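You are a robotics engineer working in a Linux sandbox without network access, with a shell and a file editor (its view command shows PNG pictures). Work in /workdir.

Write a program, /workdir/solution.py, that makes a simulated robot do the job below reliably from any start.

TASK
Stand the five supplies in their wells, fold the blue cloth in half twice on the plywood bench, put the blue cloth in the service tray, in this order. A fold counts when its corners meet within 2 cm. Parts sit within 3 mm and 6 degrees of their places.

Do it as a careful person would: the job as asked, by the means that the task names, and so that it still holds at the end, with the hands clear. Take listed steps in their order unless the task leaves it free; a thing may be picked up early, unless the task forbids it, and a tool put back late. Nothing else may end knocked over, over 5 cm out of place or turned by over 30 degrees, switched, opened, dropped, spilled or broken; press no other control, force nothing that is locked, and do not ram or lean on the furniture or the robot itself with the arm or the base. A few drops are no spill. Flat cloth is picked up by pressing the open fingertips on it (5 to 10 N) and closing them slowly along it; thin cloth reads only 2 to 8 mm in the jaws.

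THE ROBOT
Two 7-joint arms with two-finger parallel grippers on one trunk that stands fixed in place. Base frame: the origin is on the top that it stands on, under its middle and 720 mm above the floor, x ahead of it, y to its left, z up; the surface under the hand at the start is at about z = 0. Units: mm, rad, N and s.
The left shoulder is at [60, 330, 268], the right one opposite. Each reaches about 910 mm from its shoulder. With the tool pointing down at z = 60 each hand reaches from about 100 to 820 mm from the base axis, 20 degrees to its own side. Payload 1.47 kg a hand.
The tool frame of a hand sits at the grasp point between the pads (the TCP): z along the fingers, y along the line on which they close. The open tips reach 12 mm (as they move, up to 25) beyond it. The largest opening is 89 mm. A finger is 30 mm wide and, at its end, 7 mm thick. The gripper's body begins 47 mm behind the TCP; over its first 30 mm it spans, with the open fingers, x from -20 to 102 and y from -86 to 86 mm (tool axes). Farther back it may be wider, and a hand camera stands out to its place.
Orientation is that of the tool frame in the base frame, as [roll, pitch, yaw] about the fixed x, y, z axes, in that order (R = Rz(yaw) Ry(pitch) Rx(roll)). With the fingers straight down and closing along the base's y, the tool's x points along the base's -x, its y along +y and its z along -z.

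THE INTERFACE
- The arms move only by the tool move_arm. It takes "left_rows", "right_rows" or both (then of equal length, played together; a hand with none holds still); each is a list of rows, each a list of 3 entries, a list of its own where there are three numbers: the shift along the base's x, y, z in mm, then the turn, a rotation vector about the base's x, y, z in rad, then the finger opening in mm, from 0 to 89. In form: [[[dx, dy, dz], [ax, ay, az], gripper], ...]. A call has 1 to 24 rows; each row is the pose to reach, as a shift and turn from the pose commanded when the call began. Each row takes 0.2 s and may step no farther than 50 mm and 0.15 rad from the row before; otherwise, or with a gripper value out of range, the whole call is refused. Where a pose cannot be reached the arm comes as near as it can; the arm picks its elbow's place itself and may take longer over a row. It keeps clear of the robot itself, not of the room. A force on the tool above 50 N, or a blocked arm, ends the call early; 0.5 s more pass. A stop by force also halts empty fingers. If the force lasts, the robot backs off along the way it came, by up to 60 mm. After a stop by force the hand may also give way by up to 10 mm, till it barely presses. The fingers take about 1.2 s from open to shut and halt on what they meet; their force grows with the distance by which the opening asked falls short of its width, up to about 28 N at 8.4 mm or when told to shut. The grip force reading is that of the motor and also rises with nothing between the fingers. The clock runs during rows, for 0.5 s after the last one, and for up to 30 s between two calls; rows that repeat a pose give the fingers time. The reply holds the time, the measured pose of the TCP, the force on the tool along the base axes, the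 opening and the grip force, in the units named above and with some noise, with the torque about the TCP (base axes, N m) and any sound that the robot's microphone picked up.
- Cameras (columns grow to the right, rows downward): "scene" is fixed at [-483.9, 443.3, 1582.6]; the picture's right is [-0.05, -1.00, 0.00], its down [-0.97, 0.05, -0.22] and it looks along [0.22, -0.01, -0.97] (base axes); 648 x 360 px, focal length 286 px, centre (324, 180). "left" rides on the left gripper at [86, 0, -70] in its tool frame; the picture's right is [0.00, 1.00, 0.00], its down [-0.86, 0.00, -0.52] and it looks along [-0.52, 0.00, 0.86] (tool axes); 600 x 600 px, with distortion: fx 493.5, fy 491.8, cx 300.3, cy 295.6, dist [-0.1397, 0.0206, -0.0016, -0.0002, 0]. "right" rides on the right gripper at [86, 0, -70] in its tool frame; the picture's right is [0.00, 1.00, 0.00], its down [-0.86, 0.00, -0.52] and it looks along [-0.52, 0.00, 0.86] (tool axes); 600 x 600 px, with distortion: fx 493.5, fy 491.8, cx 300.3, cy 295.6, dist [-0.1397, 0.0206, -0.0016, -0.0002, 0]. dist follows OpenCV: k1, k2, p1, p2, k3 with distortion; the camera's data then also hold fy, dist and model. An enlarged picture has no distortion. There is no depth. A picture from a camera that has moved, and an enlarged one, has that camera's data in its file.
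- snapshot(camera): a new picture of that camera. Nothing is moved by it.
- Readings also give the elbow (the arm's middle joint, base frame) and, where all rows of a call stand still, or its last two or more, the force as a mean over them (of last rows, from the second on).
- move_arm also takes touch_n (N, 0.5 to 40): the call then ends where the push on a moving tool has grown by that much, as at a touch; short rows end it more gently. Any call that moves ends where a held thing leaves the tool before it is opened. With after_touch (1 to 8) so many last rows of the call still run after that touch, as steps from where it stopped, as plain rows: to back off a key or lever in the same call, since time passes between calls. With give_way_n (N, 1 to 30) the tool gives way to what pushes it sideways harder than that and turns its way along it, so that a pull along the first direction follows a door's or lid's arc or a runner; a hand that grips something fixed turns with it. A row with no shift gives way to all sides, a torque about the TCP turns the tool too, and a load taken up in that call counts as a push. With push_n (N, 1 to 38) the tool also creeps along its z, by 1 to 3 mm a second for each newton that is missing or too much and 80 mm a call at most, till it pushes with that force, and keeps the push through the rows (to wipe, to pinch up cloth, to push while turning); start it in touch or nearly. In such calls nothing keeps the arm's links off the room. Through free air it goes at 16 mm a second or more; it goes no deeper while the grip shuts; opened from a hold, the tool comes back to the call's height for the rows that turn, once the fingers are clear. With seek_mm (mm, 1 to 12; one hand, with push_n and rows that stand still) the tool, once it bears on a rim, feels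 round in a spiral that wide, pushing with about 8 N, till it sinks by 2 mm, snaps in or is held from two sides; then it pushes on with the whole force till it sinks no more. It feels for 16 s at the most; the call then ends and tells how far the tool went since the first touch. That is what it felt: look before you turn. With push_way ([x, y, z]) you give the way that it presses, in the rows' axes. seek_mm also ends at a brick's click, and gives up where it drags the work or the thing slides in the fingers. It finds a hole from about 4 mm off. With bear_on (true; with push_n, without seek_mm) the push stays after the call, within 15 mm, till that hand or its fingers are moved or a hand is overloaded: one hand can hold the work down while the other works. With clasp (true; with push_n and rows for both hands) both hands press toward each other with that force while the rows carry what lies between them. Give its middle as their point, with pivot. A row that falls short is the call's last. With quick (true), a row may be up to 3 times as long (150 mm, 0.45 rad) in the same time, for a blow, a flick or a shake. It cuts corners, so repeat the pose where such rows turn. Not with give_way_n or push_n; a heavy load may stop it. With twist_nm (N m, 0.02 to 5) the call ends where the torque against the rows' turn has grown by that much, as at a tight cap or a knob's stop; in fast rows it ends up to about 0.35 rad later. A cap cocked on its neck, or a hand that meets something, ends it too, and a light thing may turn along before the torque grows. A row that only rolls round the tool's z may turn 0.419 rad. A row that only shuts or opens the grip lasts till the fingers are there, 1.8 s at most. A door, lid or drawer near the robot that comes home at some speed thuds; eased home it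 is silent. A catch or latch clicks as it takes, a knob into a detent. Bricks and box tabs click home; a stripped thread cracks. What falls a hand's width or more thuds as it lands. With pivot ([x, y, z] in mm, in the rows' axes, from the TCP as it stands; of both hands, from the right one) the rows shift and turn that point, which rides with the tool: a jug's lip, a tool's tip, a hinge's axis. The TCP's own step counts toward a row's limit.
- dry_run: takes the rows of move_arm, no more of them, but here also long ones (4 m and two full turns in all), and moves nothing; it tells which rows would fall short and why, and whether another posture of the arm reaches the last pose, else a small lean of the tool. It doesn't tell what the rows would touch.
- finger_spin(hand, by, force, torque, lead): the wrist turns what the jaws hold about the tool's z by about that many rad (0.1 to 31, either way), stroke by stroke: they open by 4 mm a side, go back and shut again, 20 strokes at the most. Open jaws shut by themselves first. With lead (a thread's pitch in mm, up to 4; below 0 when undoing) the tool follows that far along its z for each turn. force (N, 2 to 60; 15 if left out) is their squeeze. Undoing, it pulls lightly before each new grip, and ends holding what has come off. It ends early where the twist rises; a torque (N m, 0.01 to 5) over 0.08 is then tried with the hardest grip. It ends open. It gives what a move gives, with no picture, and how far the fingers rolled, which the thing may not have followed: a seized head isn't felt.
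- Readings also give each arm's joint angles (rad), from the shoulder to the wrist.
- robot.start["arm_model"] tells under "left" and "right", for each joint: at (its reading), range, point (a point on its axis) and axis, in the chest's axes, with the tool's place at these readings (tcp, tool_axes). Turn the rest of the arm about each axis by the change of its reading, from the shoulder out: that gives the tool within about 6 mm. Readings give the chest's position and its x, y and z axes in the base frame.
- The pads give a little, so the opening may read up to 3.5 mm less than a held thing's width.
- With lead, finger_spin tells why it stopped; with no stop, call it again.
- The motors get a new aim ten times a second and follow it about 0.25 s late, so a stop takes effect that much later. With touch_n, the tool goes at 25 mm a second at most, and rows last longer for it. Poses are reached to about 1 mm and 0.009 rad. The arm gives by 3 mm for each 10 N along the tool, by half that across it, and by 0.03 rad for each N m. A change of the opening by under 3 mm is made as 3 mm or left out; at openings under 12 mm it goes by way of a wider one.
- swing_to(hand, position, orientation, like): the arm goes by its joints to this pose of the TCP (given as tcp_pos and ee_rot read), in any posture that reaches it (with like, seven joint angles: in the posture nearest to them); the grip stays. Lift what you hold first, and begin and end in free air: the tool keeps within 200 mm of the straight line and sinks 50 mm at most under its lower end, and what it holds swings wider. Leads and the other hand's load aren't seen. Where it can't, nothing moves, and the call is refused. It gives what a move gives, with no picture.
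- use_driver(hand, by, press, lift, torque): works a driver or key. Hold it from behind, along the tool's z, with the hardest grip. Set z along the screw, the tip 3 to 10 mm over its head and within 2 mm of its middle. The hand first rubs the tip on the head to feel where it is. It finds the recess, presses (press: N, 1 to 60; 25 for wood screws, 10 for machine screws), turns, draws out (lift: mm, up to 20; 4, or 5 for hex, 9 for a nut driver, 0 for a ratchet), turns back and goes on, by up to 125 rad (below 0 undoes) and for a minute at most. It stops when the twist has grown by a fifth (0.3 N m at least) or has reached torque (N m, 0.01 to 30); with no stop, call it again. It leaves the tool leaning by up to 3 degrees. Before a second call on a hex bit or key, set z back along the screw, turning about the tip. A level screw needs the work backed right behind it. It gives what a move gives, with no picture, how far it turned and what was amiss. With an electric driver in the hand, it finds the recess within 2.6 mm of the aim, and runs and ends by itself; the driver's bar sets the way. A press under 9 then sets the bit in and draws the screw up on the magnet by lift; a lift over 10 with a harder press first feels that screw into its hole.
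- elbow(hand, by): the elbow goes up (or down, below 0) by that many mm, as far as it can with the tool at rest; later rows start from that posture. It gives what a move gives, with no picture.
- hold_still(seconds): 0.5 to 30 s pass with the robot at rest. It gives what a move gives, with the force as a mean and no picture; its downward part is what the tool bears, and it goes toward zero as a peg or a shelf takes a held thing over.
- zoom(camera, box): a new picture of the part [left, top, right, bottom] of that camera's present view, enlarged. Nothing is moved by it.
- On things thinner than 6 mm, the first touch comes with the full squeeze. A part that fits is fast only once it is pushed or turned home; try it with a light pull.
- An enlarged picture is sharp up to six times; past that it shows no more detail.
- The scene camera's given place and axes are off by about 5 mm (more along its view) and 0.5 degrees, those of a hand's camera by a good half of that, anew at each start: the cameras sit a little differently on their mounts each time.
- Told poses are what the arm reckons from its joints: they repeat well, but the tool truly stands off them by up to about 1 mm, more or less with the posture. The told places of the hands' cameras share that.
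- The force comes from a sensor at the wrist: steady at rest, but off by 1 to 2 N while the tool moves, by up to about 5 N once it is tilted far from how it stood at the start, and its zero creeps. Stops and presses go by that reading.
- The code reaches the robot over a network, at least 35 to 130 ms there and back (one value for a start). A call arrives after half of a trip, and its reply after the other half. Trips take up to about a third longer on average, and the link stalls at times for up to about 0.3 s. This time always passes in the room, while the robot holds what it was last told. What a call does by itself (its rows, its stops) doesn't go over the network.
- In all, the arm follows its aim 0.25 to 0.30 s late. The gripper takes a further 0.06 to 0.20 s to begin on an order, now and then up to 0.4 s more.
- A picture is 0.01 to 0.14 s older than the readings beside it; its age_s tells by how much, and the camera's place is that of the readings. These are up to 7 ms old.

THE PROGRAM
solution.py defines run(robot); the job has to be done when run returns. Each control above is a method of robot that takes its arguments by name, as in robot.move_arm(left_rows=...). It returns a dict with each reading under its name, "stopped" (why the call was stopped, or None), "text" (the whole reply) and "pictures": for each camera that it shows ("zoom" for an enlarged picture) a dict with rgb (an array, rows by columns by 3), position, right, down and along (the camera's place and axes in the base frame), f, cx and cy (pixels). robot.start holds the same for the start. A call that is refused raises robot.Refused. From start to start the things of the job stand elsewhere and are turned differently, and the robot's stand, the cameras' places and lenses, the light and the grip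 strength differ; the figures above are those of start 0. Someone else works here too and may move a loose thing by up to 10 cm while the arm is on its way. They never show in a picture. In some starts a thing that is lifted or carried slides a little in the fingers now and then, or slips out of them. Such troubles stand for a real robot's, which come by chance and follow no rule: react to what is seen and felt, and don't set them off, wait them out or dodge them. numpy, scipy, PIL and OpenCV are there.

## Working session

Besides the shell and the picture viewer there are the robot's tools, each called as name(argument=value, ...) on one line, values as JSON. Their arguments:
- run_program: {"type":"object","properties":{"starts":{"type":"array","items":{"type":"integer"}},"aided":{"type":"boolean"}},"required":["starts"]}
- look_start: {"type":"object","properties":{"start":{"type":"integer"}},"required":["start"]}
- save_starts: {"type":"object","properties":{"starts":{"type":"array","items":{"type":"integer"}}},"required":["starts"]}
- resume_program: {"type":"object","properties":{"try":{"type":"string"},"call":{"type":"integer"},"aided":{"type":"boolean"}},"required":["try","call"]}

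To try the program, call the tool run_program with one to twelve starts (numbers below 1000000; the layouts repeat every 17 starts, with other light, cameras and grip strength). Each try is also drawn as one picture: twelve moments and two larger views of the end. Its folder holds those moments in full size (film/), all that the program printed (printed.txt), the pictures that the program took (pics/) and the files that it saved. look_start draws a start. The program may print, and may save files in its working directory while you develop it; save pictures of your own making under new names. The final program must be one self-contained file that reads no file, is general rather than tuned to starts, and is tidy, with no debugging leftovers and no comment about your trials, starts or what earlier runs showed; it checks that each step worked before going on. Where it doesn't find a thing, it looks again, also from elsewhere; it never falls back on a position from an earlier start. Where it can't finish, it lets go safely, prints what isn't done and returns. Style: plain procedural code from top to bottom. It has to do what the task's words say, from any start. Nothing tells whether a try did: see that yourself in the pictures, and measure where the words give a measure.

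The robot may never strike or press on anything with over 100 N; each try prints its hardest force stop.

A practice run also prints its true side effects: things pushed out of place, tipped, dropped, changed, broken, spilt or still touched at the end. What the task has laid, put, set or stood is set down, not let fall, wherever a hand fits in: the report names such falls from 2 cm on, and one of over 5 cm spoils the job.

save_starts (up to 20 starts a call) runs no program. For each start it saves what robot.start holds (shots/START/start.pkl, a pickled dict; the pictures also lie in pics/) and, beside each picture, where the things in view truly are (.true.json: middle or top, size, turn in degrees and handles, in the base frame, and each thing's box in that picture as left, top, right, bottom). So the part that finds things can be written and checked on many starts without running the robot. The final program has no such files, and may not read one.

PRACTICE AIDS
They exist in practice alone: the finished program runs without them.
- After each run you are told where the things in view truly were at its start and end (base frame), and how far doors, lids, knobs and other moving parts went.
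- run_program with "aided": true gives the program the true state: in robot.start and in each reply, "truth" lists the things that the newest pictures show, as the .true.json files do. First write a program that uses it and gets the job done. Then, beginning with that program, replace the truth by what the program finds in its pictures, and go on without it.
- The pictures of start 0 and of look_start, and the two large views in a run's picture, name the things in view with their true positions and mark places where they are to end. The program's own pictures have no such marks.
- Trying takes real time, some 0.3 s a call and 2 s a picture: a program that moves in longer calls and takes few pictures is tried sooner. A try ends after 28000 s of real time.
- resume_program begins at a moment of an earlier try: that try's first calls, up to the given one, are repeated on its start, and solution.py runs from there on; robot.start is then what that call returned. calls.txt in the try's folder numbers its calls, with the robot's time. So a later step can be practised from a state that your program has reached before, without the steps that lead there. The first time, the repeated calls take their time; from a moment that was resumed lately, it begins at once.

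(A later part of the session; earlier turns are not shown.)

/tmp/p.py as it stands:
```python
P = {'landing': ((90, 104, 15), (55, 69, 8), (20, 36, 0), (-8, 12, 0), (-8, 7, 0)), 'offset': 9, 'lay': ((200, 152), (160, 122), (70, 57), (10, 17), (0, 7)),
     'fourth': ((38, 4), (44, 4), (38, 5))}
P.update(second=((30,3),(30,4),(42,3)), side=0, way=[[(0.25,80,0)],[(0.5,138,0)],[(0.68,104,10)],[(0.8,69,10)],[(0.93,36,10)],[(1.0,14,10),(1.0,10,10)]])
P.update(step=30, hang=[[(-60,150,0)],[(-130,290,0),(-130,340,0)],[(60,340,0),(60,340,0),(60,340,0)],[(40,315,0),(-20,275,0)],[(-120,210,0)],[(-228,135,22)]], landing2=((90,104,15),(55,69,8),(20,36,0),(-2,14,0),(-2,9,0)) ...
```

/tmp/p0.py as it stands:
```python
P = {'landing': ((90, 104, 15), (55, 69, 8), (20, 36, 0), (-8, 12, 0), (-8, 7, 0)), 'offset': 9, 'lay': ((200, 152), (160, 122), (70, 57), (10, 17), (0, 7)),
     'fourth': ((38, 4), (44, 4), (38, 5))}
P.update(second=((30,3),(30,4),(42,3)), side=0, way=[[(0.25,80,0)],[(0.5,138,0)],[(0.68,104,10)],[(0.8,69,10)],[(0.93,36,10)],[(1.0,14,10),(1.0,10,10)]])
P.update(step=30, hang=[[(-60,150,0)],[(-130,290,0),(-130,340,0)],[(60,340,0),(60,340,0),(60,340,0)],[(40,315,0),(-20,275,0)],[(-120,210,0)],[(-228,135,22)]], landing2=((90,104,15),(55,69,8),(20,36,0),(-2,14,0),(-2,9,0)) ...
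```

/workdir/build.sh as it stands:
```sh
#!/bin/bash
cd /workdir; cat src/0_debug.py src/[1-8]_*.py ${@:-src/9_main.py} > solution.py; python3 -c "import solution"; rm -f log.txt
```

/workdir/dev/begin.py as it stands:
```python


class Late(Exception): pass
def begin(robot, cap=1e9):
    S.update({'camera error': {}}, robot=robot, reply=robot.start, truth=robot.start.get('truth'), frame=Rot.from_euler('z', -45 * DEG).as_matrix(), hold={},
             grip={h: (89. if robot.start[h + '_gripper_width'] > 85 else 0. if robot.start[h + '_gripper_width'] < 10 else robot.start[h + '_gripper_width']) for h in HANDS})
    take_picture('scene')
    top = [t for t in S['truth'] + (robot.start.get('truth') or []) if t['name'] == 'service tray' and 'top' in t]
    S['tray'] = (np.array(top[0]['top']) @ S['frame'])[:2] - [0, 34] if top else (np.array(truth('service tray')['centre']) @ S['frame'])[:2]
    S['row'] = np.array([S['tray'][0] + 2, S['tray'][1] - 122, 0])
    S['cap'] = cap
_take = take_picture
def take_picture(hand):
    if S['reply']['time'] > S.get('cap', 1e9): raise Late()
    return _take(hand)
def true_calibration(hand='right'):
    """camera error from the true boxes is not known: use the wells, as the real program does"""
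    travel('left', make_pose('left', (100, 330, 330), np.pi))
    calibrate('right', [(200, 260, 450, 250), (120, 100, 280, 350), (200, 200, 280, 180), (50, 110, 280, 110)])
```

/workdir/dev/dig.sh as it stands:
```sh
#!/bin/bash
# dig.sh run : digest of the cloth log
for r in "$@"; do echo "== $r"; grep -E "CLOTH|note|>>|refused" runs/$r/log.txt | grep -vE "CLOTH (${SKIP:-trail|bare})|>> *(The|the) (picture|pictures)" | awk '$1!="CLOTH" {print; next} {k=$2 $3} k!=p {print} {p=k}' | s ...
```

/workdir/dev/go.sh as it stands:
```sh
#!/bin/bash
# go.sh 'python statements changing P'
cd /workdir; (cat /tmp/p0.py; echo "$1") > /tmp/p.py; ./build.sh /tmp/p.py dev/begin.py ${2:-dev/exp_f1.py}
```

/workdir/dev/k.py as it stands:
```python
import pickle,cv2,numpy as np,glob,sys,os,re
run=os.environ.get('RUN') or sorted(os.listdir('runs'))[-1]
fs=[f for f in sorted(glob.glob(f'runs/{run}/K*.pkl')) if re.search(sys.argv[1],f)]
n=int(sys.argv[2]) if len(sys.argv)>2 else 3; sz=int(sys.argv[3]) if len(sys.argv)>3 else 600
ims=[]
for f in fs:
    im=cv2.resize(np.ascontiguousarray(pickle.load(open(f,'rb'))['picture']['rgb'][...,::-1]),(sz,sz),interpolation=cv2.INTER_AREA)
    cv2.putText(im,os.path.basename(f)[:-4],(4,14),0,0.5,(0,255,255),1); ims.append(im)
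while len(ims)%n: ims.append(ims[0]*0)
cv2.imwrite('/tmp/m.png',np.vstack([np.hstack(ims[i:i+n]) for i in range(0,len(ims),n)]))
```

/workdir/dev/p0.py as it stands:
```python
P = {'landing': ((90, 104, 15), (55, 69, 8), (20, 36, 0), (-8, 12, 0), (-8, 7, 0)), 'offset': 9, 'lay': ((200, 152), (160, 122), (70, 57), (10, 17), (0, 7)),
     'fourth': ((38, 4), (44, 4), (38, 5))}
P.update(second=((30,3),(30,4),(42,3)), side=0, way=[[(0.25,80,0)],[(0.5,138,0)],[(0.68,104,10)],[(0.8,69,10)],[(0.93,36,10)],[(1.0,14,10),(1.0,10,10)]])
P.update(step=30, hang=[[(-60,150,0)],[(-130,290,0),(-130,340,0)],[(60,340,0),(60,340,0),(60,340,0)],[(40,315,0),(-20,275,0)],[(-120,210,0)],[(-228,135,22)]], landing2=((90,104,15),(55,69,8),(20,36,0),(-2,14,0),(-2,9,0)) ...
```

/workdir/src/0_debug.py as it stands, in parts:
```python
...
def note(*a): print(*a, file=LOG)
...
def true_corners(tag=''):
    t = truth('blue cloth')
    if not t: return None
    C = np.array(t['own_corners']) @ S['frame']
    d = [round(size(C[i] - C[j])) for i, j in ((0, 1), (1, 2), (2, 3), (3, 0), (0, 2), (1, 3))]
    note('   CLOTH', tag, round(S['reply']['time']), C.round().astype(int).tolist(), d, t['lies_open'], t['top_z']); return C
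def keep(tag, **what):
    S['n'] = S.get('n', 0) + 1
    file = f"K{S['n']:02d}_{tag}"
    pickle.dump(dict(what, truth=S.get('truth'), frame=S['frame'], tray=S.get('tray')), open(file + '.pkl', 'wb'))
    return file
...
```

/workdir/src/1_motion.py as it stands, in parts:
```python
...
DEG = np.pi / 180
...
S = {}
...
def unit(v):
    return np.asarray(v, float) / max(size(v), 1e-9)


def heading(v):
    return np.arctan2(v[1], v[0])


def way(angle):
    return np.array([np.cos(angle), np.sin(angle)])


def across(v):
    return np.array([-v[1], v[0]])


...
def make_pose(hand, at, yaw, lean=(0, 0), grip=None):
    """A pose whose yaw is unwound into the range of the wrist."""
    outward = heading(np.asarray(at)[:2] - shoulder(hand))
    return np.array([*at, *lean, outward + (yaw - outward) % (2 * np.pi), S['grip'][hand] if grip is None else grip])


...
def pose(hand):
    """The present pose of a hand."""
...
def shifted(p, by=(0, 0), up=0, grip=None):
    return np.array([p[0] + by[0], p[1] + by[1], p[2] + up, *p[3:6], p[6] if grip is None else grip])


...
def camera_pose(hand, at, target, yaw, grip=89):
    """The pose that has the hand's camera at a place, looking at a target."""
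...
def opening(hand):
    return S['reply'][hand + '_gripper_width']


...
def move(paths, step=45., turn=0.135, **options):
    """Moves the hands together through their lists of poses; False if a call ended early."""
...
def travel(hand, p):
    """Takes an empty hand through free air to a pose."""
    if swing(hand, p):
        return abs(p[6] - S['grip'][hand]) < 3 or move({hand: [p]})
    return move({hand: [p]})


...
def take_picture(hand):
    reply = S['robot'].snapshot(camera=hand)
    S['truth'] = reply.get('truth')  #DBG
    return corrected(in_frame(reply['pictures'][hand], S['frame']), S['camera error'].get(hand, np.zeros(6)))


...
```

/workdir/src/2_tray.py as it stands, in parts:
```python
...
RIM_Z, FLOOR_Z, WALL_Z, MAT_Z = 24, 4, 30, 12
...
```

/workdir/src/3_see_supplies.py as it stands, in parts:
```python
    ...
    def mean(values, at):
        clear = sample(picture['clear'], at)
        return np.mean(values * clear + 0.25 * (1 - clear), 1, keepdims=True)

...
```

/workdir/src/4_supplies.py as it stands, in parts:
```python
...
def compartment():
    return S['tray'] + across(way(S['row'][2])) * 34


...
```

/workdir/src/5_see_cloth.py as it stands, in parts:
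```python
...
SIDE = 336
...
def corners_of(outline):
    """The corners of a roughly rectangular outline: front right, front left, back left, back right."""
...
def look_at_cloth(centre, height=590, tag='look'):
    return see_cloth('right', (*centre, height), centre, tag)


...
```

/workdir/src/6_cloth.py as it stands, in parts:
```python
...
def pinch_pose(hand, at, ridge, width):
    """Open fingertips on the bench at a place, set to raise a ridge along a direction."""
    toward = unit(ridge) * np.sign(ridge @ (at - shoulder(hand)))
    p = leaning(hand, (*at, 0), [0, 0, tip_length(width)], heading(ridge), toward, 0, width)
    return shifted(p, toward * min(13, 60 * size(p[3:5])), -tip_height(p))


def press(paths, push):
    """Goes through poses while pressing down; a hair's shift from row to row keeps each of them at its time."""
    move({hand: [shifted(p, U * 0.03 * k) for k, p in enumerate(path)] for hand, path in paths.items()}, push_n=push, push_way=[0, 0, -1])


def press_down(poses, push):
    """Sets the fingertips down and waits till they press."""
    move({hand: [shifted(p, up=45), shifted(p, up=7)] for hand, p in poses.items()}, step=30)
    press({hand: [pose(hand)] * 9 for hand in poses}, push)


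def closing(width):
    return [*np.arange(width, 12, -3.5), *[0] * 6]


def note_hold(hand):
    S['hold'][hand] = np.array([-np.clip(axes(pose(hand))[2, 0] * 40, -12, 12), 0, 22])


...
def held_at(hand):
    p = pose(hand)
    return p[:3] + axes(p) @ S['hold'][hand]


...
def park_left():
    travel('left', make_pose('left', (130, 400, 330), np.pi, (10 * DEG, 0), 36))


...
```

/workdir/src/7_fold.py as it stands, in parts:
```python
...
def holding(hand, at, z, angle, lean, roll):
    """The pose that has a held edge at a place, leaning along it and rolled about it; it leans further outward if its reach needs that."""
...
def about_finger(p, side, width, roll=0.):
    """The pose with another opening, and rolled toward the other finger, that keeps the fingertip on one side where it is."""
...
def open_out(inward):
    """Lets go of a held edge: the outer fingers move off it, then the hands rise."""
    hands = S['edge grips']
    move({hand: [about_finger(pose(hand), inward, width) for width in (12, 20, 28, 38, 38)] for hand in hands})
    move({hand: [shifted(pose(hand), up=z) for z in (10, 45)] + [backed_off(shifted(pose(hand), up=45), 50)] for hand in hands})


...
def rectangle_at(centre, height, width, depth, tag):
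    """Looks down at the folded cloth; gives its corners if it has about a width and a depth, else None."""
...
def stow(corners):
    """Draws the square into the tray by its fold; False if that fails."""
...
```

```bash
cd /workdir; cat > dev/exp_n1.py <<'E'

def run(robot):
    begin(robot)
    S['edge'] = S['tray'][1] + 248
    S['work'] = np.array([max(S['tray'][0], 345), min(S['edge'], 368)])
    corners = rectangle_at(np.array([S['work'][0] + 323, S['edge'] - 150]), 420, SIDE, SIDE / 2, 'strip')
    a, b = corners[2:]
    along = unit(b - a); ahead = across(along)
    width = P['width']
    p = pinch_pose('right', (a + b) / 2 + ahead * P['inside'], -ahead, width)
    travel('right', shifted(p, up=110))
    press_down({'right': p}, P['push'])
    press({'right': [shifted(pose('right'), grip=w) for w in closing(width)]}, P['push'])
    note_hold('right'); note('   note pinched', opening('right'))
    at, S['edge grips'] = held_at('right')[:2], {'right': (0, 0)}
    travel('left', camera_pose('left', np.array([470, 420, 260]), [680, 190, 90], 135 * DEG))
    keep('way', picture=take_picture('left')); true_corners('pinched')
    for stops in P['napkin']:
        move({'right': [holding('right', at + [u, v], z, 90 * DEG, lean * DEG, roll * DEG) for u, v, z, lean, roll in stops]}, step=20)
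        keep('way', picture=take_picture('left')); true_corners('way')
    open_out(U)
    park_left()
    look_at_cloth(at + [0, 60], 330, 'square')
E
cat >> /tmp/p0.py <<'E'
P.update(width=40, inside=14, push=8, napkin=[[(0,10,60,0,0)],[(0,30,130,-10,0)],[(0,55,200,-25,0)],[(0,70,260,-40,0),(110,70,260,-40,0),(110,70,260,-40,0)],[(100,70,215,-40,0),(50,70,170,-40,0)],[(-60,70,60,-30,0),(-110,70,14,-10,0),(-125,70,7,0,0)]])
E
cp /tmp/p0.py dev/p0.py; dev/go.sh "" dev/exp_n1.py
```

```text
(no output)
```

resume_program(try="071_start8", call=84, aided=true)

```text
start 8: the program ran to its end; ended at 225 s after 31 calls; force stops 0; side effects: none; picture: runs/083_start8/film.png
truly, at the start (base frame, mm): contact spray can middle [76.0, 152.0, 19.0], turned -132.0 degrees; flux bottle middle [118.0, 45.0, 47.0], turned 135.0 degrees; solder tube middle [151.0, -103.0, 12.0], turned 139.0 degrees; glue tube middle [312.0, 3.0, 42.0], turned -110.0 degrees; paste jar middle [273.0, 175.0, 22.0], turned -47.0 degrees; blue cloth middle [590.0, -598.0, 21.0], its own corners [[658.0, -687.0, 8.0], [667.0, -590.0, 1.0], [561.0, -501.0, 1.0], [540.0, -690.0, 1.0]], 20% lying open; plywood bench top [134.0, -219.0, 0.0], turned 135.0 degrees; service tray top [370.0, -153.0, 4.0], turned 135.0 degrees; service tray middle [346.0, -177.0, 15.0], turned 135.0 degrees; supplies mat middle [205.0, 35.0, 6.0], turned 135.0 degrees
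truly, at the end (base frame, mm): contact spray can middle [76.0, 152.0, 19.0], turned -132.0 degrees; flux bottle middle [118.0, 45.0, 47.0], turned 135.0 degrees; solder tube middle [151.0, -103.0, 12.0], turned 139.0 degrees; glue tube middle [312.0, 3.0, 42.0], turned -110.0 degrees; paste jar middle [273.0, 175.0, 22.0], turned -47.0 degrees; blue cloth middle [628.0, -298.0, 7.0], its own corners [[730.0, -352.0, 1.0], [679.0, -325.0, 1.0], [722.0, -349.0, 5.0], [712.0, -355.0, 1.0]], 25% lying open; plywood bench top [134.0, -219.0, 0.0], turned 135.0 degrees; service tray top [370.0, -153.0, 4.0], turned 135.0 degrees; service tray middle [346.0, -177.0, 15.0], turned 135.0 degrees; supplies mat middle [205.0, 35.0, 6.0], turned 135.0 degrees
```

```bash
cd /workdir; dev/dig.sh $(ls runs | tail -1); rm -f /tmp/m.png; python3 dev/k.py 'way|ahead|square|tray|ready' 4 400
```

```text
== 083_start8
C strip 180 [[852,286,3],[528,283,5],[525,286,1],[855,295,1]] [325,6,330,9,327,328] 0.5 18.0
sides strip [338. 166. 342. 165.] [1,5,2,1] 56893
pinched 4.0
C pinched 199 [[851,276,3],[529,269,4],[527,272,1],[855,285,1]] [323,5,328,10,325,326] 0.48 19.0
C way 200 [[844,266,3],[535,257,4],[532,260,1],[849,274,1]] [310,5,318,9,313,315] 0.44 65.0
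C way 202 [[790,252,3],[580,233,4],[578,236,1],[793,257,1]] [211,4,216,6,212,215] 0.26 140.0
C way 204 [[718,234,1],[636,231,1],[638,233,1],[708,233,1]] [82,3,70,10,80,72] 0.1 211.0
C way 206 [[775,242,57],[747,251,57],[763,244,52],[768,240,49]] [29,18,7,11,13,24] 0.1 270.0
C way 209 [[790,245,1],[723,244,1],[770,254,2],[768,242,1]] [66,48,12,22,22,45] 0.12 183.0
C way 212 [[764,266,1],[709,251,1],[756,262,3],[752,252,1]] [56,48,11,18,9,43] 0.25 26.0
C square 225 [[765,267,1],[710,250,1],[757,264,5],[754,252,1]] [58,49,12,18,9,45] 0.25 26.0
```

View /tmp/m.png

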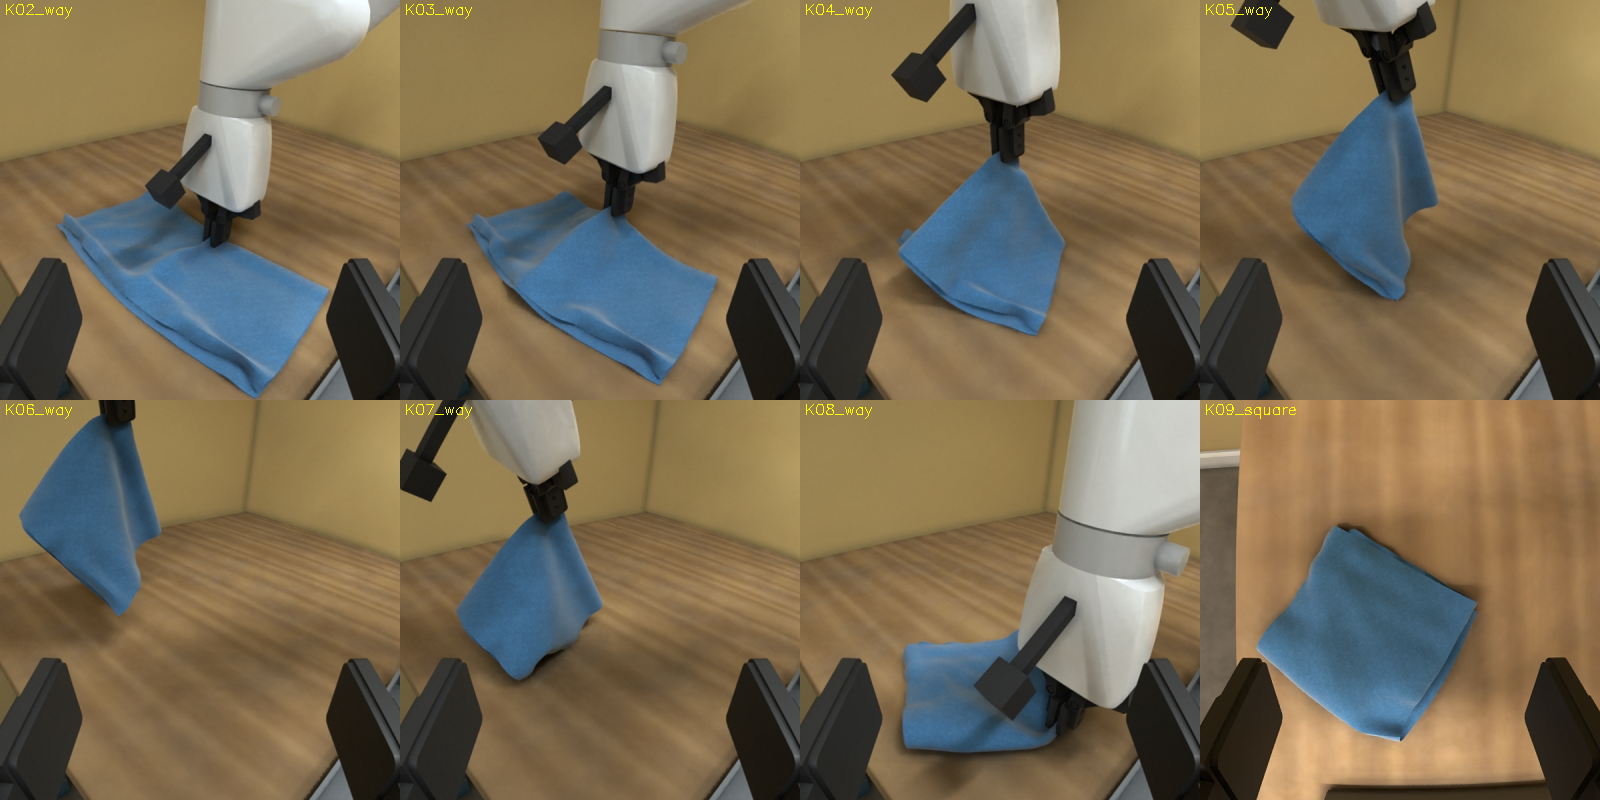

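```bash
cd /workdir; cat > dev/exp_n2.py <<'E'

def napkin(stops, step=20):
    move({'right': [holding('right', np.asarray(at), z, angle * DEG, lean * DEG, 0) for at, z, angle, lean in stops]}, step=step)
    take_picture('scene'); true_corners('way')

def run(robot):
    begin(robot)
    S['edge'] = S['tray'][1] + 248
    S['work'] = np.array([max(S['tray'][0], 345), min(S['edge'], 368)])
    corners = rectangle_at(np.array([S['work'][0] + 323, S['edge'] - 150]), 420, SIDE, SIDE / 2, 'strip')
    a, b = corners[2:]
    along = unit(b - a); ahead = across(along)
    width = P['width']
    p = pinch_pose('right', (a + b) / 2 + ahead * P['inside'] + along * P['off'], -ahead, width)
    travel('right', shifted(p, up=110))
    press_down({'right': p}, P['push'])
    press({'right': [shifted(pose('right'), grip=w) for w in closing(width)]}, P['push'])
    note_hold('right'); note('   note pinched', opening('right'))
    at, S['edge grips'] = held_at('right')[:2], {'right': (0, 0)}
    goal = np.array([S['tray'][0] + 185, S['edge'] - 200])
    hang = goal + [150, 235]
    napkin([(at + V * v, z, 90, lean) for v, z, lean in ((10, 60, 0), (30, 130, -10), (55, 200, -25), (70, 260, -35))])
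    napkin([(hang, 260, 150, -35), (hang, 50, 150, -35)], 30)
    napkin([(goal + [85, 110], 45, 125, -20)])
    napkin([(goal + 8, 30, 90, 0), (goal, 7, 90, 0)])
    down = pose('right')
    open_out(U)
    look_at_cloth(goal + 70, 330, 'square')
    width = P['again']
    p = pinch_pose('right', goal + U * P['off2'], -V, width)
    travel('right', shifted(p, up=110))
    keep('way', picture=take_picture('right'))
    press_down({'right': p}, P['push'])
    press({'right': [shifted(pose('right'), grip=w) for w in closing(width)]}, P['push'])
    note_hold('right'); note('   note pinched', opening('right'))
    end = compartment() - 72
    napkin([(goal, 40, 90, 0), (goal + [-20, 10], 70, 90, 0)])
    napkin([(end + [150, 130], 70, 90, 0)], 16)
    keep('way', picture=take_picture('right'))
    napkin([(end + [60, 60], 45, 90, 0), (end + 8, 22, 90, 0), (end, FLOOR_Z + 7, 90, 0)], 16)
    open_out(U)
    travel('right', camera_pose('right', np.array([*(compartment() + [110, 80]), 340]), [*compartment(), 0], np.pi))
    keep('tray', picture=take_picture('right')); true_corners('tray')
E
cat >> /tmp/p0.py <<'E'
P.update(off=0, off2=0, again=36)
E
cp /tmp/p0.py dev/p0.py; dev/go.sh "" dev/exp_n2.py
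```

```text
(no output)
```

resume_program(try="071_start8", call=84, aided=true)

```text
start 8: the program ran to its end; ended at 243 s after 40 calls; force stops 0; side effects: none; picture: runs/084_start8/film.png
truly, at the start (base frame, mm): contact spray can middle [76.0, 152.0, 19.0], turned -132.0 degrees; flux bottle middle [118.0, 45.0, 47.0], turned 135.0 degrees; solder tube middle [151.0, -103.0, 12.0], turned 139.0 degrees; glue tube middle [312.0, 3.0, 42.0], turned -110.0 degrees; paste jar middle [273.0, 175.0, 22.0], turned -47.0 degrees; blue cloth middle [590.0, -598.0, 21.0], its own corners [[658.0, -687.0, 8.0], [667.0, -590.0, 1.0], [561.0, -501.0, 1.0], [540.0, -690.0, 1.0]], 20% lying open; plywood bench top [134.0, -219.0, 0.0], turned 135.0 degrees; service tray top [370.0, -153.0, 4.0], turned 135.0 degrees; service tray middle [346.0, -177.0, 15.0], turned 135.0 degrees; supplies mat middle [205.0, 35.0, 6.0], turned 135.0 degrees
truly, at the end (base frame, mm): contact spray can middle [76.0, 152.0, 19.0], turned -132.0 degrees; flux bottle middle [118.0, 45.0, 47.0], turned 135.0 degrees; solder tube middle [151.0, -103.0, 12.0], turned 139.0 degrees; glue tube middle [312.0, 3.0, 42.0], turned -110.0 degrees; paste jar middle [273.0, 175.0, 22.0], turned -47.0 degrees; blue cloth middle [368.0, -155.0, 8.0], its own corners [[469.0, -165.0, 12.0], [485.0, -162.0, 5.0], [481.0, -170.0, 7.0], [482.0, -173.0, 11.0]], 26% lying open; plywood bench top [134.0, -219.0, 0.0], turned 135.0 degrees; service tray top [368.0, -151.0, 4.0], turned 135.0 degrees; service tray middle [344.0, -175.0, 15.0], turned 135.0 degrees; supplies mat middle [205.0, 35.0, 6.0], turned 135.0 degrees
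```

```bash
cd /workdir; dev/dig.sh $(ls runs | tail -1); rm -f /tmp/m.png; python3 dev/k.py 'way|ahead|square|tray|ready' 4 400
```

```text
== 084_start8
C strip 180 [[852,286,3],[528,283,5],[525,286,1],[855,295,1]] [325,6,330,9,327,328] 0.5 18.0
sides strip [338. 166. 342. 164.] [0,5,2,1] 56922
pinched 4.0
C way 198 [[689,238,46],[655,247,46],[670,241,43],[675,238,39]] [34,16,7,16,20,22] 0.1 267.0
C way 203 [[690,416,-164],[679,395,-166],[697,396,-167],[692,400,-170]] [24,18,7,17,21,15] 0.09 63.0
C way 205 [[681,384,-97],[673,359,-103],[683,369,-98],[684,379,-103]] [27,15,11,9,15,23] 0.16 56.0
C way 208 [[662,352,8],[654,359,1],[662,352,3],[665,357,5]] [12,10,6,7,5,12] 0.25 20.0
C square 215 [[661,354,7],[654,360,1],[661,354,3],[665,359,5]] [11,9,6,6,4,11] 0.26 16.0
pinched 6.8
C way 230 [[652,317,7],[646,325,1],[652,318,3],[656,321,5]] [12,9,5,6,4,11] 0.22 79.0
C way 232 [[611,281,6],[619,291,1],[622,282,3],[625,281,6]] [14,10,5,14,11,12] 0.23 84.0
C way 235 [[450,216,12],[460,228,5],[462,221,7],[466,218,11]] [18,8,6,16,14,13] 0.25 29.0
C tray 243 [[448,215,12],[457,228,5],[460,220,7],[463,218,11]] [18,9,5,15,14,13] 0.26 22.0
```

View /tmp/m.png

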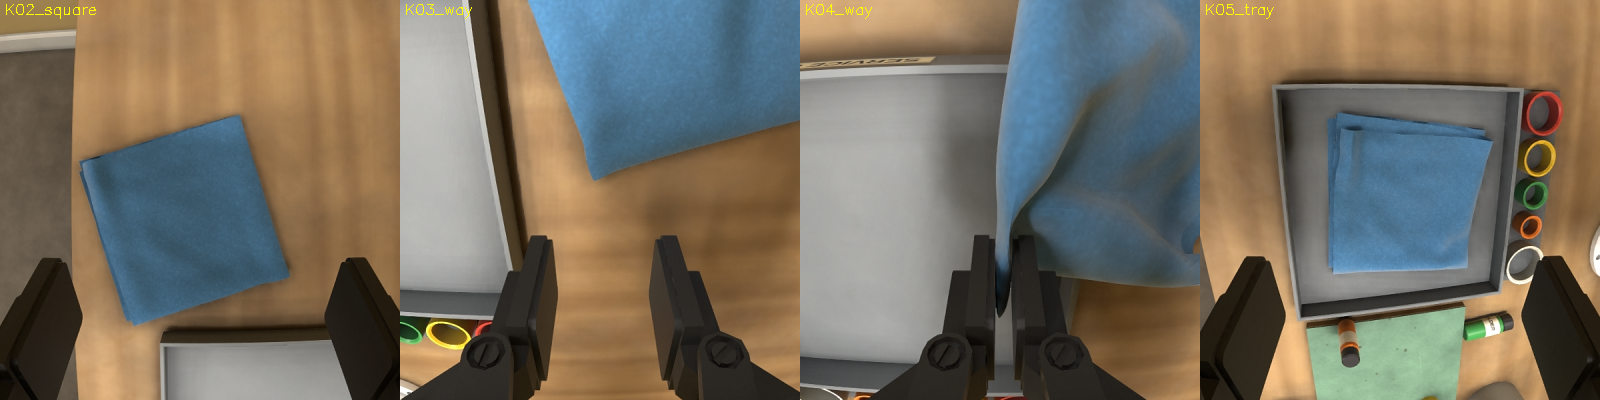

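```bash
cd /workdir; tail -22 runs/084_start8/calls.txt | cut -c1-150; grep -E "^ *2[23][0-9]\.[0-9] " runs/084_start8/log.txt | cut -c1-120
```

```text
103 210.6 s move_arm
104 213.8 s swing_to
105 215.2 s move_arm
106 215.2 s snapshot
107 218.6 s swing_to
108 220.0 s move_arm
109 220.1 s snapshot
110 221.7 s move_arm
111 224.1 s move_arm
112 228.5 s move_arm
113 230.0 s move_arm
114 230.1 s snapshot
115 231.9 s move_arm
116 231.9 s snapshot
117 232.0 s snapshot
118 235.4 s move_arm
119 235.5 s snapshot
120 237.1 s move_arm
121 238.5 s move_arm
122 241.2 s swing_to
123 242.6 s move_arm
124 242.6 s snapshot
 220.0  r [554.7 168.4 134.5] l[ 0.3 -0.1] y270 F[0.1 0.4 0.3] w35.6 T[-57.  28.   0.] q[-0.1, 0.1, 0.2, 2.2, -0.0, 0.8,
 221.7  r [554.8 167.   31.3] l[-0.3 -0.1] y270 F[0.1 0.1 0. ] w35.6 T[-28.  28.   0.] q[-0.1, 0.3, 0.2, 2.3, -0.1, 0.5,
 224.1  r [556.4 168.   26.7] l[0.4 0.4] y270 F[ 0.8 -1.1  7.7] w36.0 T[   7. -148.  -30.] q[-0.0, 0.3, 0.2, 2.3, -0.1, 
 228.5  r [557.4 168.8  27.9] l[0.5 0.6] y270 F[1.5 0.1 7. ] w6.8 T[ 21. -64. -20.] q[-0.1, 0.3, 0.2, 2.3, -0.1, 0.5, -0
 230.0  r [532.2 176.6  87.4] l[-0.8 -0.4] y270 F[0.2 0.1 0.1] w6.0 T[ -7.  35. -10.] q[-0.0, 0.2, 0.2, 2.3, -0.0, 0.7, 
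 231.9  r [448.2 211.3  92.1] l[ 0.4 -0.4] y270 F[0.4 0.1 0.1] w6.0 T[-21.  35. -10.] q[0.1, 0.1, 0.3, 2.3, -0.1, 0.7, -
 235.4  r [298.4  83.4  34.9] l[0.2 0.8] y270 F[2.3 2.2 3.9] w7.2 T[ 71. -99.   0.] q[0.3, -0.2, 0.4, 2.9, 0.2, 0.4, -0.
 237.1  r [282.1  81.8  33.1] l[0.  0.3] y270 F[4.4 0.6 0.7] w37.6 T[-28.  42. -20.] q[0.4, -0.2, 0.5, 2.9, 0.3, 0.4, -0
 238.5  r [280.9  81.2 127.4] l[-0.   0.4] y270 F[0.3 0.1 0. ] w38.0 T[-28.  42.   0.] q[0.4, -0.6, 0.4, 2.9, 0.3, 0.9, 
```

```bash
cd /workdir; cat > dev/exp_n3.py <<'E'

def napkin(stops, step=20):
    move({'right': [holding('right', np.asarray(at), z, angle * DEG, lean * DEG, 0) for at, z, angle, lean in stops]}, step=step)
    take_picture('scene'); true_corners('way')

def run(robot):
    begin(robot)
    S['edge'] = S['tray'][1] + 248
    goal = np.array([S['tray'][0] + 185, S['edge'] - 200])
    corners = corners_of(look_at_cloth(goal + 70, 330, 'square'))
    tip, inward = corners[2], unit(corners[0] - corners[2])
    depth, width = P['depth'], P['again']
    p = pinch_pose('right', tip + inward * (depth - width / 2), -across(inward), width)
    p = make_pose('right', p[:3], heading(across(inward)) + np.pi, grip=width)
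    travel('right', shifted(p, up=110))
    keep('way', picture=take_picture('right'))
    press_down({'right': about_finger(p, inward, width, P['roll'] * DEG)}, P['push'])
    press({'right': [about_finger(pose('right'), inward, w) for w in closing(width)]}, P['push'])
    note_hold('right'); note('   note pinched', opening('right'))
    keep('way', picture=take_picture('right'))
    at, S['edge grips'] = held_at('right')[:2], {'right': (0, 0)}
    angle = heading(across(inward)) / DEG
    end = compartment() - 66
    hang = end + (S['edge'] + 35 - end[1])
    napkin([(at, 40, angle, 0), (at + inward * 40, 150, angle, 0), (at + inward * 120, 255, angle, 0)])
    napkin([(hang, 255, 150, 0), (hang, 60, 150, 0)], 30)
    napkin([(end + 190, 65, 135, 0), (end + 130, 65, 135, 0)], 16)
    keep('way', picture=take_picture('right'))
    napkin([(end + 60, 45, 135, 0), (end + 8, 22, 135, 0), (end, FLOOR_Z + 7, 135, 0)], 16)
    move({'right': [about_finger(pose('right'), U + V, w) for w in (12, 20, 24, 24)]})
    move({'right': [shifted(pose('right'), up=z) for z in (10, 45, 100)]})
    travel('right', camera_pose('right', np.array([*(compartment() + [110, 80]), 340]), [*compartment(), 0], np.pi))
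    keep('tray', picture=take_picture('right')); true_corners('tray')
E
dev/go.sh "P.update(depth=36, again=40, roll=2, push=7)" dev/exp_n3.py
```

```text
(no output)
```

resume_program(try="084_start8", call=106, aided=true)

```text
start 8: the program ran to its end; ended at 252 s after 24 calls; force stops 0; side effects: none; picture: runs/085_start8/film.png
truly, at the start (base frame, mm): contact spray can middle [76.0, 152.0, 19.0], turned -132.0 degrees; flux bottle middle [118.0, 45.0, 47.0], turned 135.0 degrees; solder tube middle [151.0, -103.0, 12.0], turned 139.0 degrees; glue tube middle [312.0, 3.0, 42.0], turned -110.0 degrees; paste jar middle [273.0, 175.0, 22.0], turned -47.0 degrees; blue cloth middle [590.0, -598.0, 21.0], its own corners [[658.0, -687.0, 8.0], [667.0, -590.0, 1.0], [561.0, -501.0, 1.0], [540.0, -690.0, 1.0]], 20% lying open; plywood bench top [134.0, -219.0, 0.0], turned 135.0 degrees; service tray top [370.0, -153.0, 4.0], turned 135.0 degrees; service tray middle [346.0, -177.0, 15.0], turned 135.0 degrees; supplies mat middle [205.0, 35.0, 6.0], turned 135.0 degrees
truly, at the end (base frame, mm): contact spray can middle [76.0, 152.0, 19.0], turned -132.0 degrees; flux bottle middle [118.0, 45.0, 47.0], turned 135.0 degrees; solder tube middle [151.0, -103.0, 12.0], turned 139.0 degrees; glue tube middle [312.0, 3.0, 42.0], turned -110.0 degrees; paste jar middle [273.0, 175.0, 22.0], turned -47.0 degrees; blue cloth middle [379.0, -125.0, 8.0], its own corners [[486.0, -112.0, 15.0], [476.0, -93.0, 27.0], [483.0, -100.0, 22.0], [493.0, -112.0, 14.0]], 27% lying open; plywood bench top [134.0, -219.0, 0.0], turned 135.0 degrees; service tray top [370.0, -153.0, 4.0], turned 135.0 degrees; service tray middle [346.0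, -177.0, 15.0], turned 135.0 degrees; supplies mat middle [205.0, 35.0, 6.0], turned 135.0 degrees
```

```bash
cd /workdir; dev/dig.sh $(ls runs | tail -1); rm -f /tmp/m.png; python3 dev/k.py 'way|ahead|square|tray|ready' 5 340
```

```text
== 085_start8
C square 216 [[661,354,7],[654,360,1],[661,354,3],[665,359,5]] [11,9,6,6,4,11] 0.26 16.0
pinched 5.6
C way 233 [[578,288,44],[556,288,40],[574,287,36],[576,284,34]] [22,19,5,11,9,22] 0.09 261.0
C way 236 [[566,400,-147],[536,402,-147],[559,403,-156],[565,395,-157]] [30,24,10,11,12,31] 0.1 70.0
C way 240 [[508,400,-10],[480,400,-34],[495,402,-28],[513,401,-19]] [37,16,20,10,23,36] 0.25 75.0
C way 244 [[424,265,17],[403,272,28],[414,271,23],[429,270,16]] [24,12,16,7,13,28] 0.27 28.0
C tray 252 [[423,264,15],[402,271,27],[412,271,22],[428,269,14]] [25,11,18,7,14,29] 0.27 27.0
```

View /tmp/m.png

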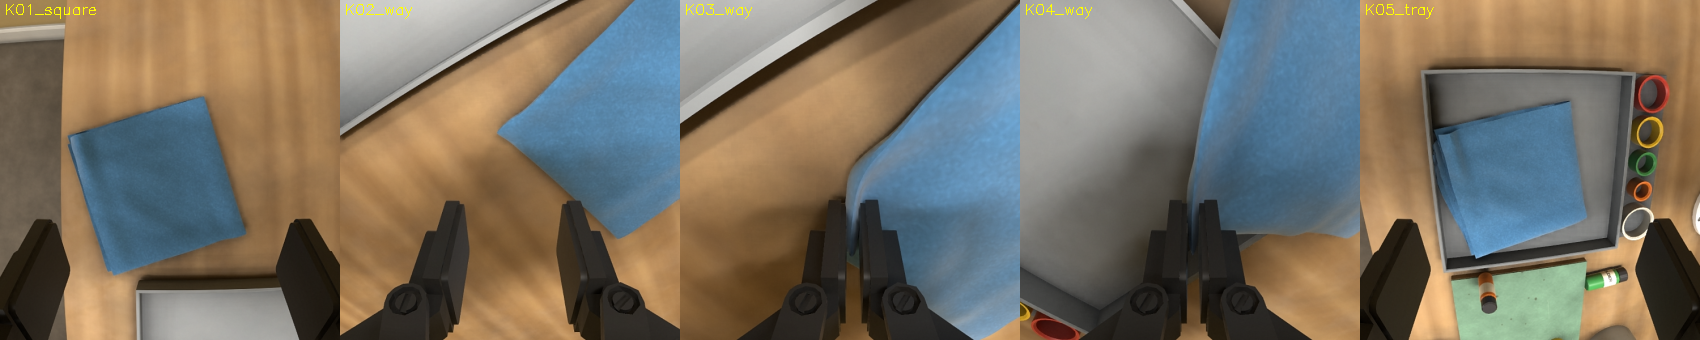

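```bash
cd /workdir; cat > dev/exp_n4.py <<'E'

def slide(corners, goal, turn):
    middle = corners.mean(0)
    p = make_pose('right', (*middle, 14), 225 * DEG - turn / 2, (0, 0), 89)
    travel('right', shifted(p, up=90))
    press_down({'right': p}, 4)
    z = pose('right')[2]
    press({'right': [np.array([*(middle + (goal - middle) * s), z, 0, 0, p[5] + turn * s, 89]) for s in np.linspace(0, 1, 25)[1:]]}, 4)
    move({'right': [shifted(pose('right'), up=60)]})

def run(robot):
    begin(robot)
    S['edge'] = S['tray'][1] + 248
    goal = np.array([S['tray'][0] + 185, S['edge'] - 200])
    corners = corners_of(look_at_cloth(goal + 70, 330, 'square'))
    if P['turn'] is not None:
        goal = np.array([S['tray'][0] + 290, compartment()[1]])
        slide(corners, goal, P['turn'] * DEG - heading(corners[0] - corners[1]))
        corners = corners_of(look_at_cloth(goal, 330, 'square'))
    stow(corners)
E
dev/go.sh "P.update(turn=None, fourth=((30,3),(36,4)))" dev/exp_n4.py
```

```text
(no output)
```

resume_program(try="084_start8", call=106, aided=true)

```text
start 8: the program ran to its end; ended at 243 s after 18 calls; force stops 0; side effects: none; picture: runs/086_start8/film.png
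truly, at the start (base frame, mm): contact spray can middle [76.0, 152.0, 19.0], turned -132.0 degrees; flux bottle middle [118.0, 45.0, 47.0], turned 135.0 degrees; solder tube middle [151.0, -103.0, 12.0], turned 139.0 degrees; glue tube middle [312.0, 3.0, 42.0], turned -110.0 degrees; paste jar middle [273.0, 175.0, 22.0], turned -47.0 degrees; blue cloth middle [590.0, -598.0, 21.0], its own corners [[658.0, -687.0, 8.0], [667.0, -590.0, 1.0], [561.0, -501.0, 1.0], [540.0, -690.0, 1.0]], 20% lying open; plywood bench top [134.0, -219.0, 0.0], turned 135.0 degrees; service tray top [370.0, -153.0, 4.0], turned 135.0 degrees; service tray middle [346.0, -177.0, 15.0], turned 135.0 degrees; supplies mat middle [205.0, 35.0, 6.0], turned 135.0 degrees
truly, at the end (base frame, mm): contact spray can middle [76.0, 152.0, 19.0], turned -132.0 degrees; flux bottle middle [118.0, 45.0, 47.0], turned 135.0 degrees; solder tube middle [151.0, -103.0, 12.0], turned 139.0 degrees; glue tube middle [312.0, 3.0, 42.0], turned -110.0 degrees; paste jar middle [273.0, 175.0, 22.0], turned -47.0 degrees; blue cloth middle [384.0, -158.0, 8.0], its own corners [[488.0, -139.0, 5.0], [499.0, -156.0, 5.0], [496.0, -161.0, 7.0], [500.0, -161.0, 10.0]], 27% lying open; plywood bench top [134.0, -219.0, 0.0], turned 135.0 degrees; service tray top [370.0, -153.0, 4.0], turned 135.0 degrees; service tray middle [346.0, -177.0, 15.0], turned 135.0 degrees; supplies mat middle [205.0, 35.0, 6.0], turned 135.0 degrees
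```

```bash
cd /workdir; SKIP=trail dev/dig.sh $(ls runs | tail -1); dev/go.sh "P.update(turn=-90, fourth=((30,3),(36,4)))" dev/exp_n4.py
```

```text
== 086_start8
C square 216 [[661,354,7],[654,360,1],[661,354,3],[665,359,5]] [11,9,6,6,4,11] 0.26 16.0
bare right 0.0 4.0
C bare 229 [[646,361,7],[651,365,1],[658,360,3],[660,365,6]] [8,9,6,15,13,11] 0.23 57.0
C laid 236 [[443,247,6],[463,243,5],[465,237,7],[467,240,10]] [20,6,5,25,23,6] 0.25 46.0
C tray 243 [[443,247,5],[463,243,5],[465,237,7],[467,240,10]] [20,6,5,26,23,7] 0.27 24.0
```

resume_program(try="084_start8", call=106, aided=true)

```text
start 8: the program ran to its end; ended at 276 s after 38 calls; force stops 0; side effects: none; picture: runs/087_start8/film.png
truly, at the start (base frame, mm): contact spray can middle [76.0, 152.0, 19.0], turned -132.0 degrees; flux bottle middle [118.0, 45.0, 47.0], turned 135.0 degrees; solder tube middle [151.0, -103.0, 12.0], turned 139.0 degrees; glue tube middle [312.0, 3.0, 42.0], turned -110.0 degrees; paste jar middle [273.0, 175.0, 22.0], turned -47.0 degrees; blue cloth middle [590.0, -598.0, 21.0], its own corners [[658.0, -687.0, 8.0], [667.0, -590.0, 1.0], [561.0, -501.0, 1.0], [540.0, -690.0, 1.0]], 20% lying open; plywood bench top [134.0, -219.0, 0.0], turned 135.0 degrees; service tray top [370.0, -153.0, 4.0], turned 135.0 degrees; service tray middle [346.0, -177.0, 15.0], turned 135.0 degrees; supplies mat middle [205.0, 35.0, 6.0], turned 135.0 degrees
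truly, at the end (base frame, mm): contact spray can middle [76.0, 152.0, 19.0], turned -132.0 degrees; flux bottle middle [118.0, 45.0, 47.0], turned 135.0 degrees; solder tube middle [151.0, -103.0, 12.0], turned 139.0 degrees; glue tube middle [312.0, 3.0, 42.0], turned -110.0 degrees; paste jar middle [273.0, 175.0, 22.0], turned -47.0 degrees; blue cloth middle [577.0, -365.0, 5.0], its own corners [[566.0, -474.0, 6.0], [576.0, -477.0, 1.0], [567.0, -476.0, 3.0], [566.0, -481.0, 5.0]], 25% lying open; plywood bench top [134.0, -219.0, 0.0], turned 135.0 degrees; service tray top [370.0, -153.0, 4.0], turned 135.0 degrees; service tray middle [346.0, -177.0, 15.0], turned 135.0 degrees; supplies mat middle [205.0, 35.0, 6.0], turned 135.0 degrees
```

```bash
cd /workdir; SKIP=trail dev/dig.sh $(ls runs | tail -1); rm -f /tmp/m.png; RUN=$(ls runs | tail -2 | head -1) python3 dev/k.py 'square|tray|bare' 5 340; cp /tmp/m.png /tmp/m1.png;  python3 dev/k.py 'square|tray|bare' 5 340; python3 -c "
import cv2,numpy as np
cv2.imwrite('/tmp/m.png',np.vstack([cv2.imread('/tmp/m1.png'),cv2.imread('/tmp/m.png')]))"
```

```text
== 087_start8
C square 216 [[661,354,7],[654,360,1],[661,354,3],[665,359,5]] [11,9,6,6,4,11] 0.26 16.0
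C square 232 [[740,71,7],[749,77,1],[741,71,3],[745,67,5]] [12,10,5,6,4,11] 0.26 16.0
bare right 0.95 2.8
C bare 245 [[740,71,6],[747,76,1],[740,69,3],[743,66,5]] [10,10,5,6,3,11] 0.25 54.0
C ready 254 [[740,70,6],[749,76,1],[742,70,3],[745,66,5]] [11,9,5,6,3,11] 0.26 21.0
sides ready [174. 163. 169. 178.] [6,2,0,3] 29106
bare right 1.0 3.2
C bare 267 [[735,66,6],[744,71,1],[737,65,3],[740,61,5]] [12,9,5,7,4,11] 0.21 78.0
C ready 276 [[735,65,6],[745,70,1],[738,64,3],[740,60,5]] [12,9,5,7,4,11] 0.25 32.0
sides ready [177. 164. 171. 178.] [6,4,6,3] 28465
```

View /tmp/m.png

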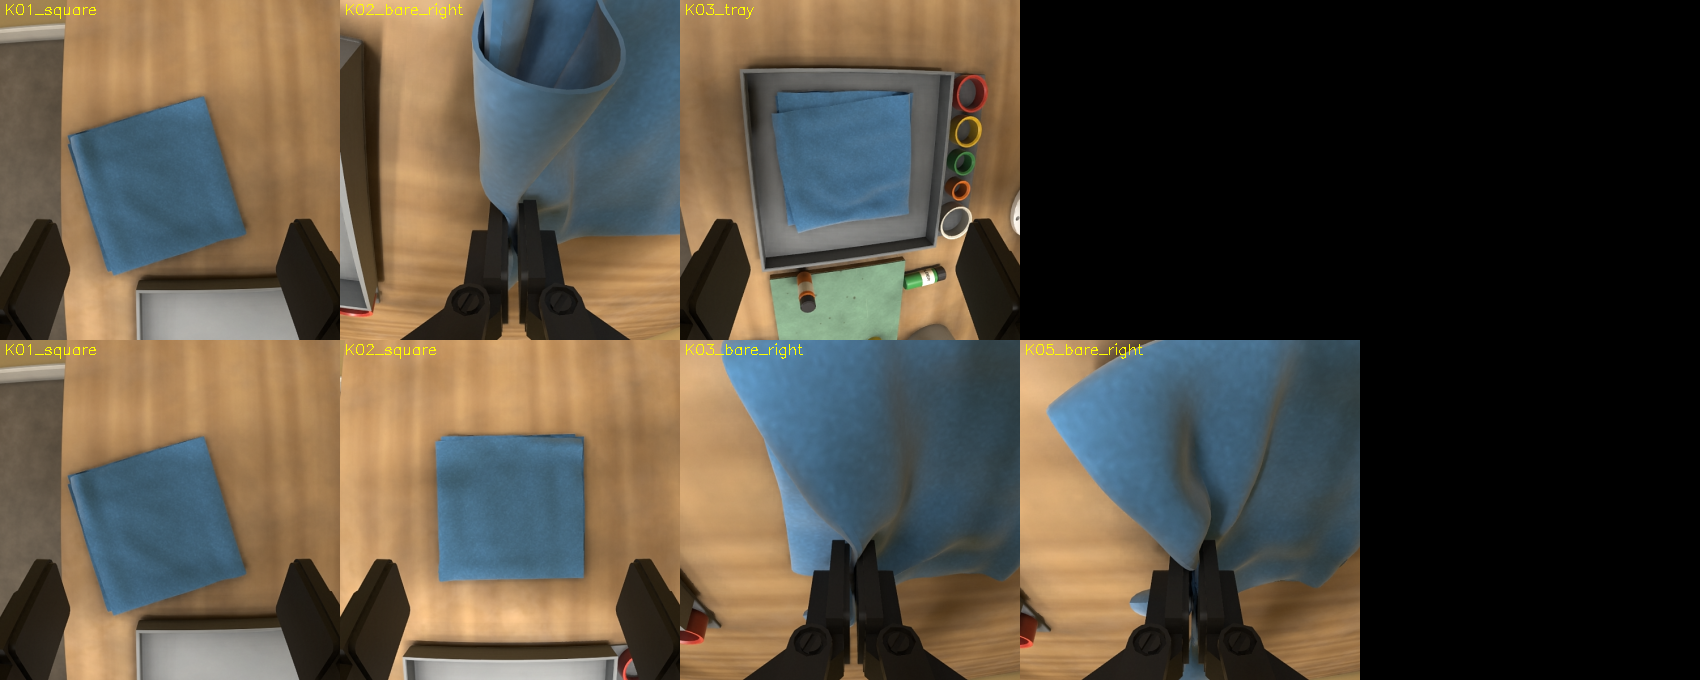

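```bash
cd /workdir; cat > dev/exp_n5.py <<'E'

def slide(corners, goal, turn):
    middle = corners.mean(0)
    p = make_pose('right', (*middle, 14), 225 * DEG - turn / 2, (0, 0), 89)
    travel('right', shifted(p, up=90))
    press_down({'right': p}, 4)
    z = pose('right')[2]
    press({'right': [np.array([*(middle + (goal - middle) * s), z, 0, 0, p[5] + turn * s, 89]) for s in np.linspace(0, 1, 13)[1:]]}, 4)
    move({'right': [shifted(pose('right'), up=60)]})

def napkin(stops, step=20):
    move({'right': [holding('right', np.asarray(at), z, angle * DEG, lean * DEG, 0) for at, z, angle, lean in stops]}, step=step)
    take_picture('scene'); true_corners('way')

def run(robot):
    begin(robot)
    S['edge'] = S['tray'][1] + 248
    goal = np.array([S['tray'][0] + 185, S['edge'] - 200])
    corners = corners_of(look_at_cloth(goal + 70, 330, 'square'))
    line = way(27 * DEG)
    end = compartment() + [-80, -38]
    goal = end + line * (268 + 118)
    slide(corners, goal, heading(line) - heading(corners[0] - corners[2]))
    corners = corners_of(look_at_cloth(goal - [20, 40], 330, 'square'))
    tip, inward = corners[2], unit(corners[0] - corners[2])
    depth, width = P['depth'], P['again']
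    p = pinch_pose('right', tip + inward * (depth - width / 2), -across(inward), width)
    p = make_pose('right', p[:3], heading(across(inward)) + np.pi, grip=width)
    travel('right', shifted(p, up=110))
    press_down({'right': about_finger(p, inward, width, P['roll'] * DEG)}, P['push'])
    press({'right': [about_finger(pose('right'), inward, w) for w in closing(width)]}, P['push'])
    note_hold('right'); note('   note pinched', opening('right'))
    keep('way', picture=take_picture('right'))
    at, S['edge grips'] = held_at('right')[:2], {'right': (0, 0)}
    angle = heading(across(inward)) / DEG
    napkin([(at, 25, angle, 0), (at - line * 10, 55, angle, 0)], 16)
    napkin([(end + line * 190, P['z'], 117, 0), (end + line * 130, P['z'], 117, 0)], 16)
    keep('way', picture=take_picture('right'))
    napkin([(end + line * 60, 45, 117, 0)], 16)
    napkin([(end + line * 10, 22, 117, 0), (end, FLOOR_Z + 7, 117, 0)], 16)
    move({'right': [about_finger(pose('right'), line, w) for w in (12, 20, 20)]})
    move({'right': [shifted(pose('right'), up=z) for z in (10, 45, 100)]})
    travel('right', camera_pose('right', np.array([*(compartment() + [110, 80]), 340]), [*compartment(), 0], np.pi))
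    keep('tray', picture=take_picture('right')); true_corners('tray')
E
dev/go.sh "P.update(depth=34, again=38, roll=6, push=7, z=65)" dev/exp_n5.py
```

```text
(no output)
```

resume_program(try="084_start8", call=106, aided=true)

```text
start 8: the program ran to its end; ended at 256 s after 30 calls; force stops 0; side effects: none; picture: runs/088_start8/film.png
truly, at the start (base frame, mm): contact spray can middle [76.0, 152.0, 19.0], turned -132.0 degrees; flux bottle middle [118.0, 45.0, 47.0], turned 135.0 degrees; solder tube middle [151.0, -103.0, 12.0], turned 139.0 degrees; glue tube middle [312.0, 3.0, 42.0], turned -110.0 degrees; paste jar middle [273.0, 175.0, 22.0], turned -47.0 degrees; blue cloth middle [590.0, -598.0, 21.0], its own corners [[658.0, -687.0, 8.0], [667.0, -590.0, 1.0], [561.0, -501.0, 1.0], [540.0, -690.0, 1.0]], 20% lying open; plywood bench top [134.0, -219.0, 0.0], turned 135.0 degrees; service tray top [370.0, -153.0, 4.0], turned 135.0 degrees; service tray middle [346.0, -177.0, 15.0], turned 135.0 degrees; supplies mat middle [205.0, 35.0, 6.0], turned 135.0 degrees
truly, at the end (base frame, mm): contact spray can middle [76.0, 152.0, 19.0], turned -132.0 degrees; flux bottle middle [118.0, 45.0, 47.0], turned 135.0 degrees; solder tube middle [151.0, -103.0, 12.0], turned 139.0 degrees; glue tube middle [312.0, 3.0, 42.0], turned -110.0 degrees; paste jar middle [273.0, 175.0, 22.0], turned -47.0 degrees; blue cloth middle [386.0, -116.0, 8.0], its own corners [[495.0, -114.0, 18.0], [497.0, -113.0, 15.0], [498.0, -118.0, 14.0], [501.0, -118.0, 17.0]], 26% lying open; plywood bench top [134.0, -219.0, 0.0], turned 135.0 degrees; service tray top [370.0, -153.0, 4.0], turned 135.0 degrees; service tray middle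 [346.0, -177.0, 15.0], turned 135.0 degrees; supplies mat middle [205.0, 35.0, 6.0], turned 135.0 degrees
```

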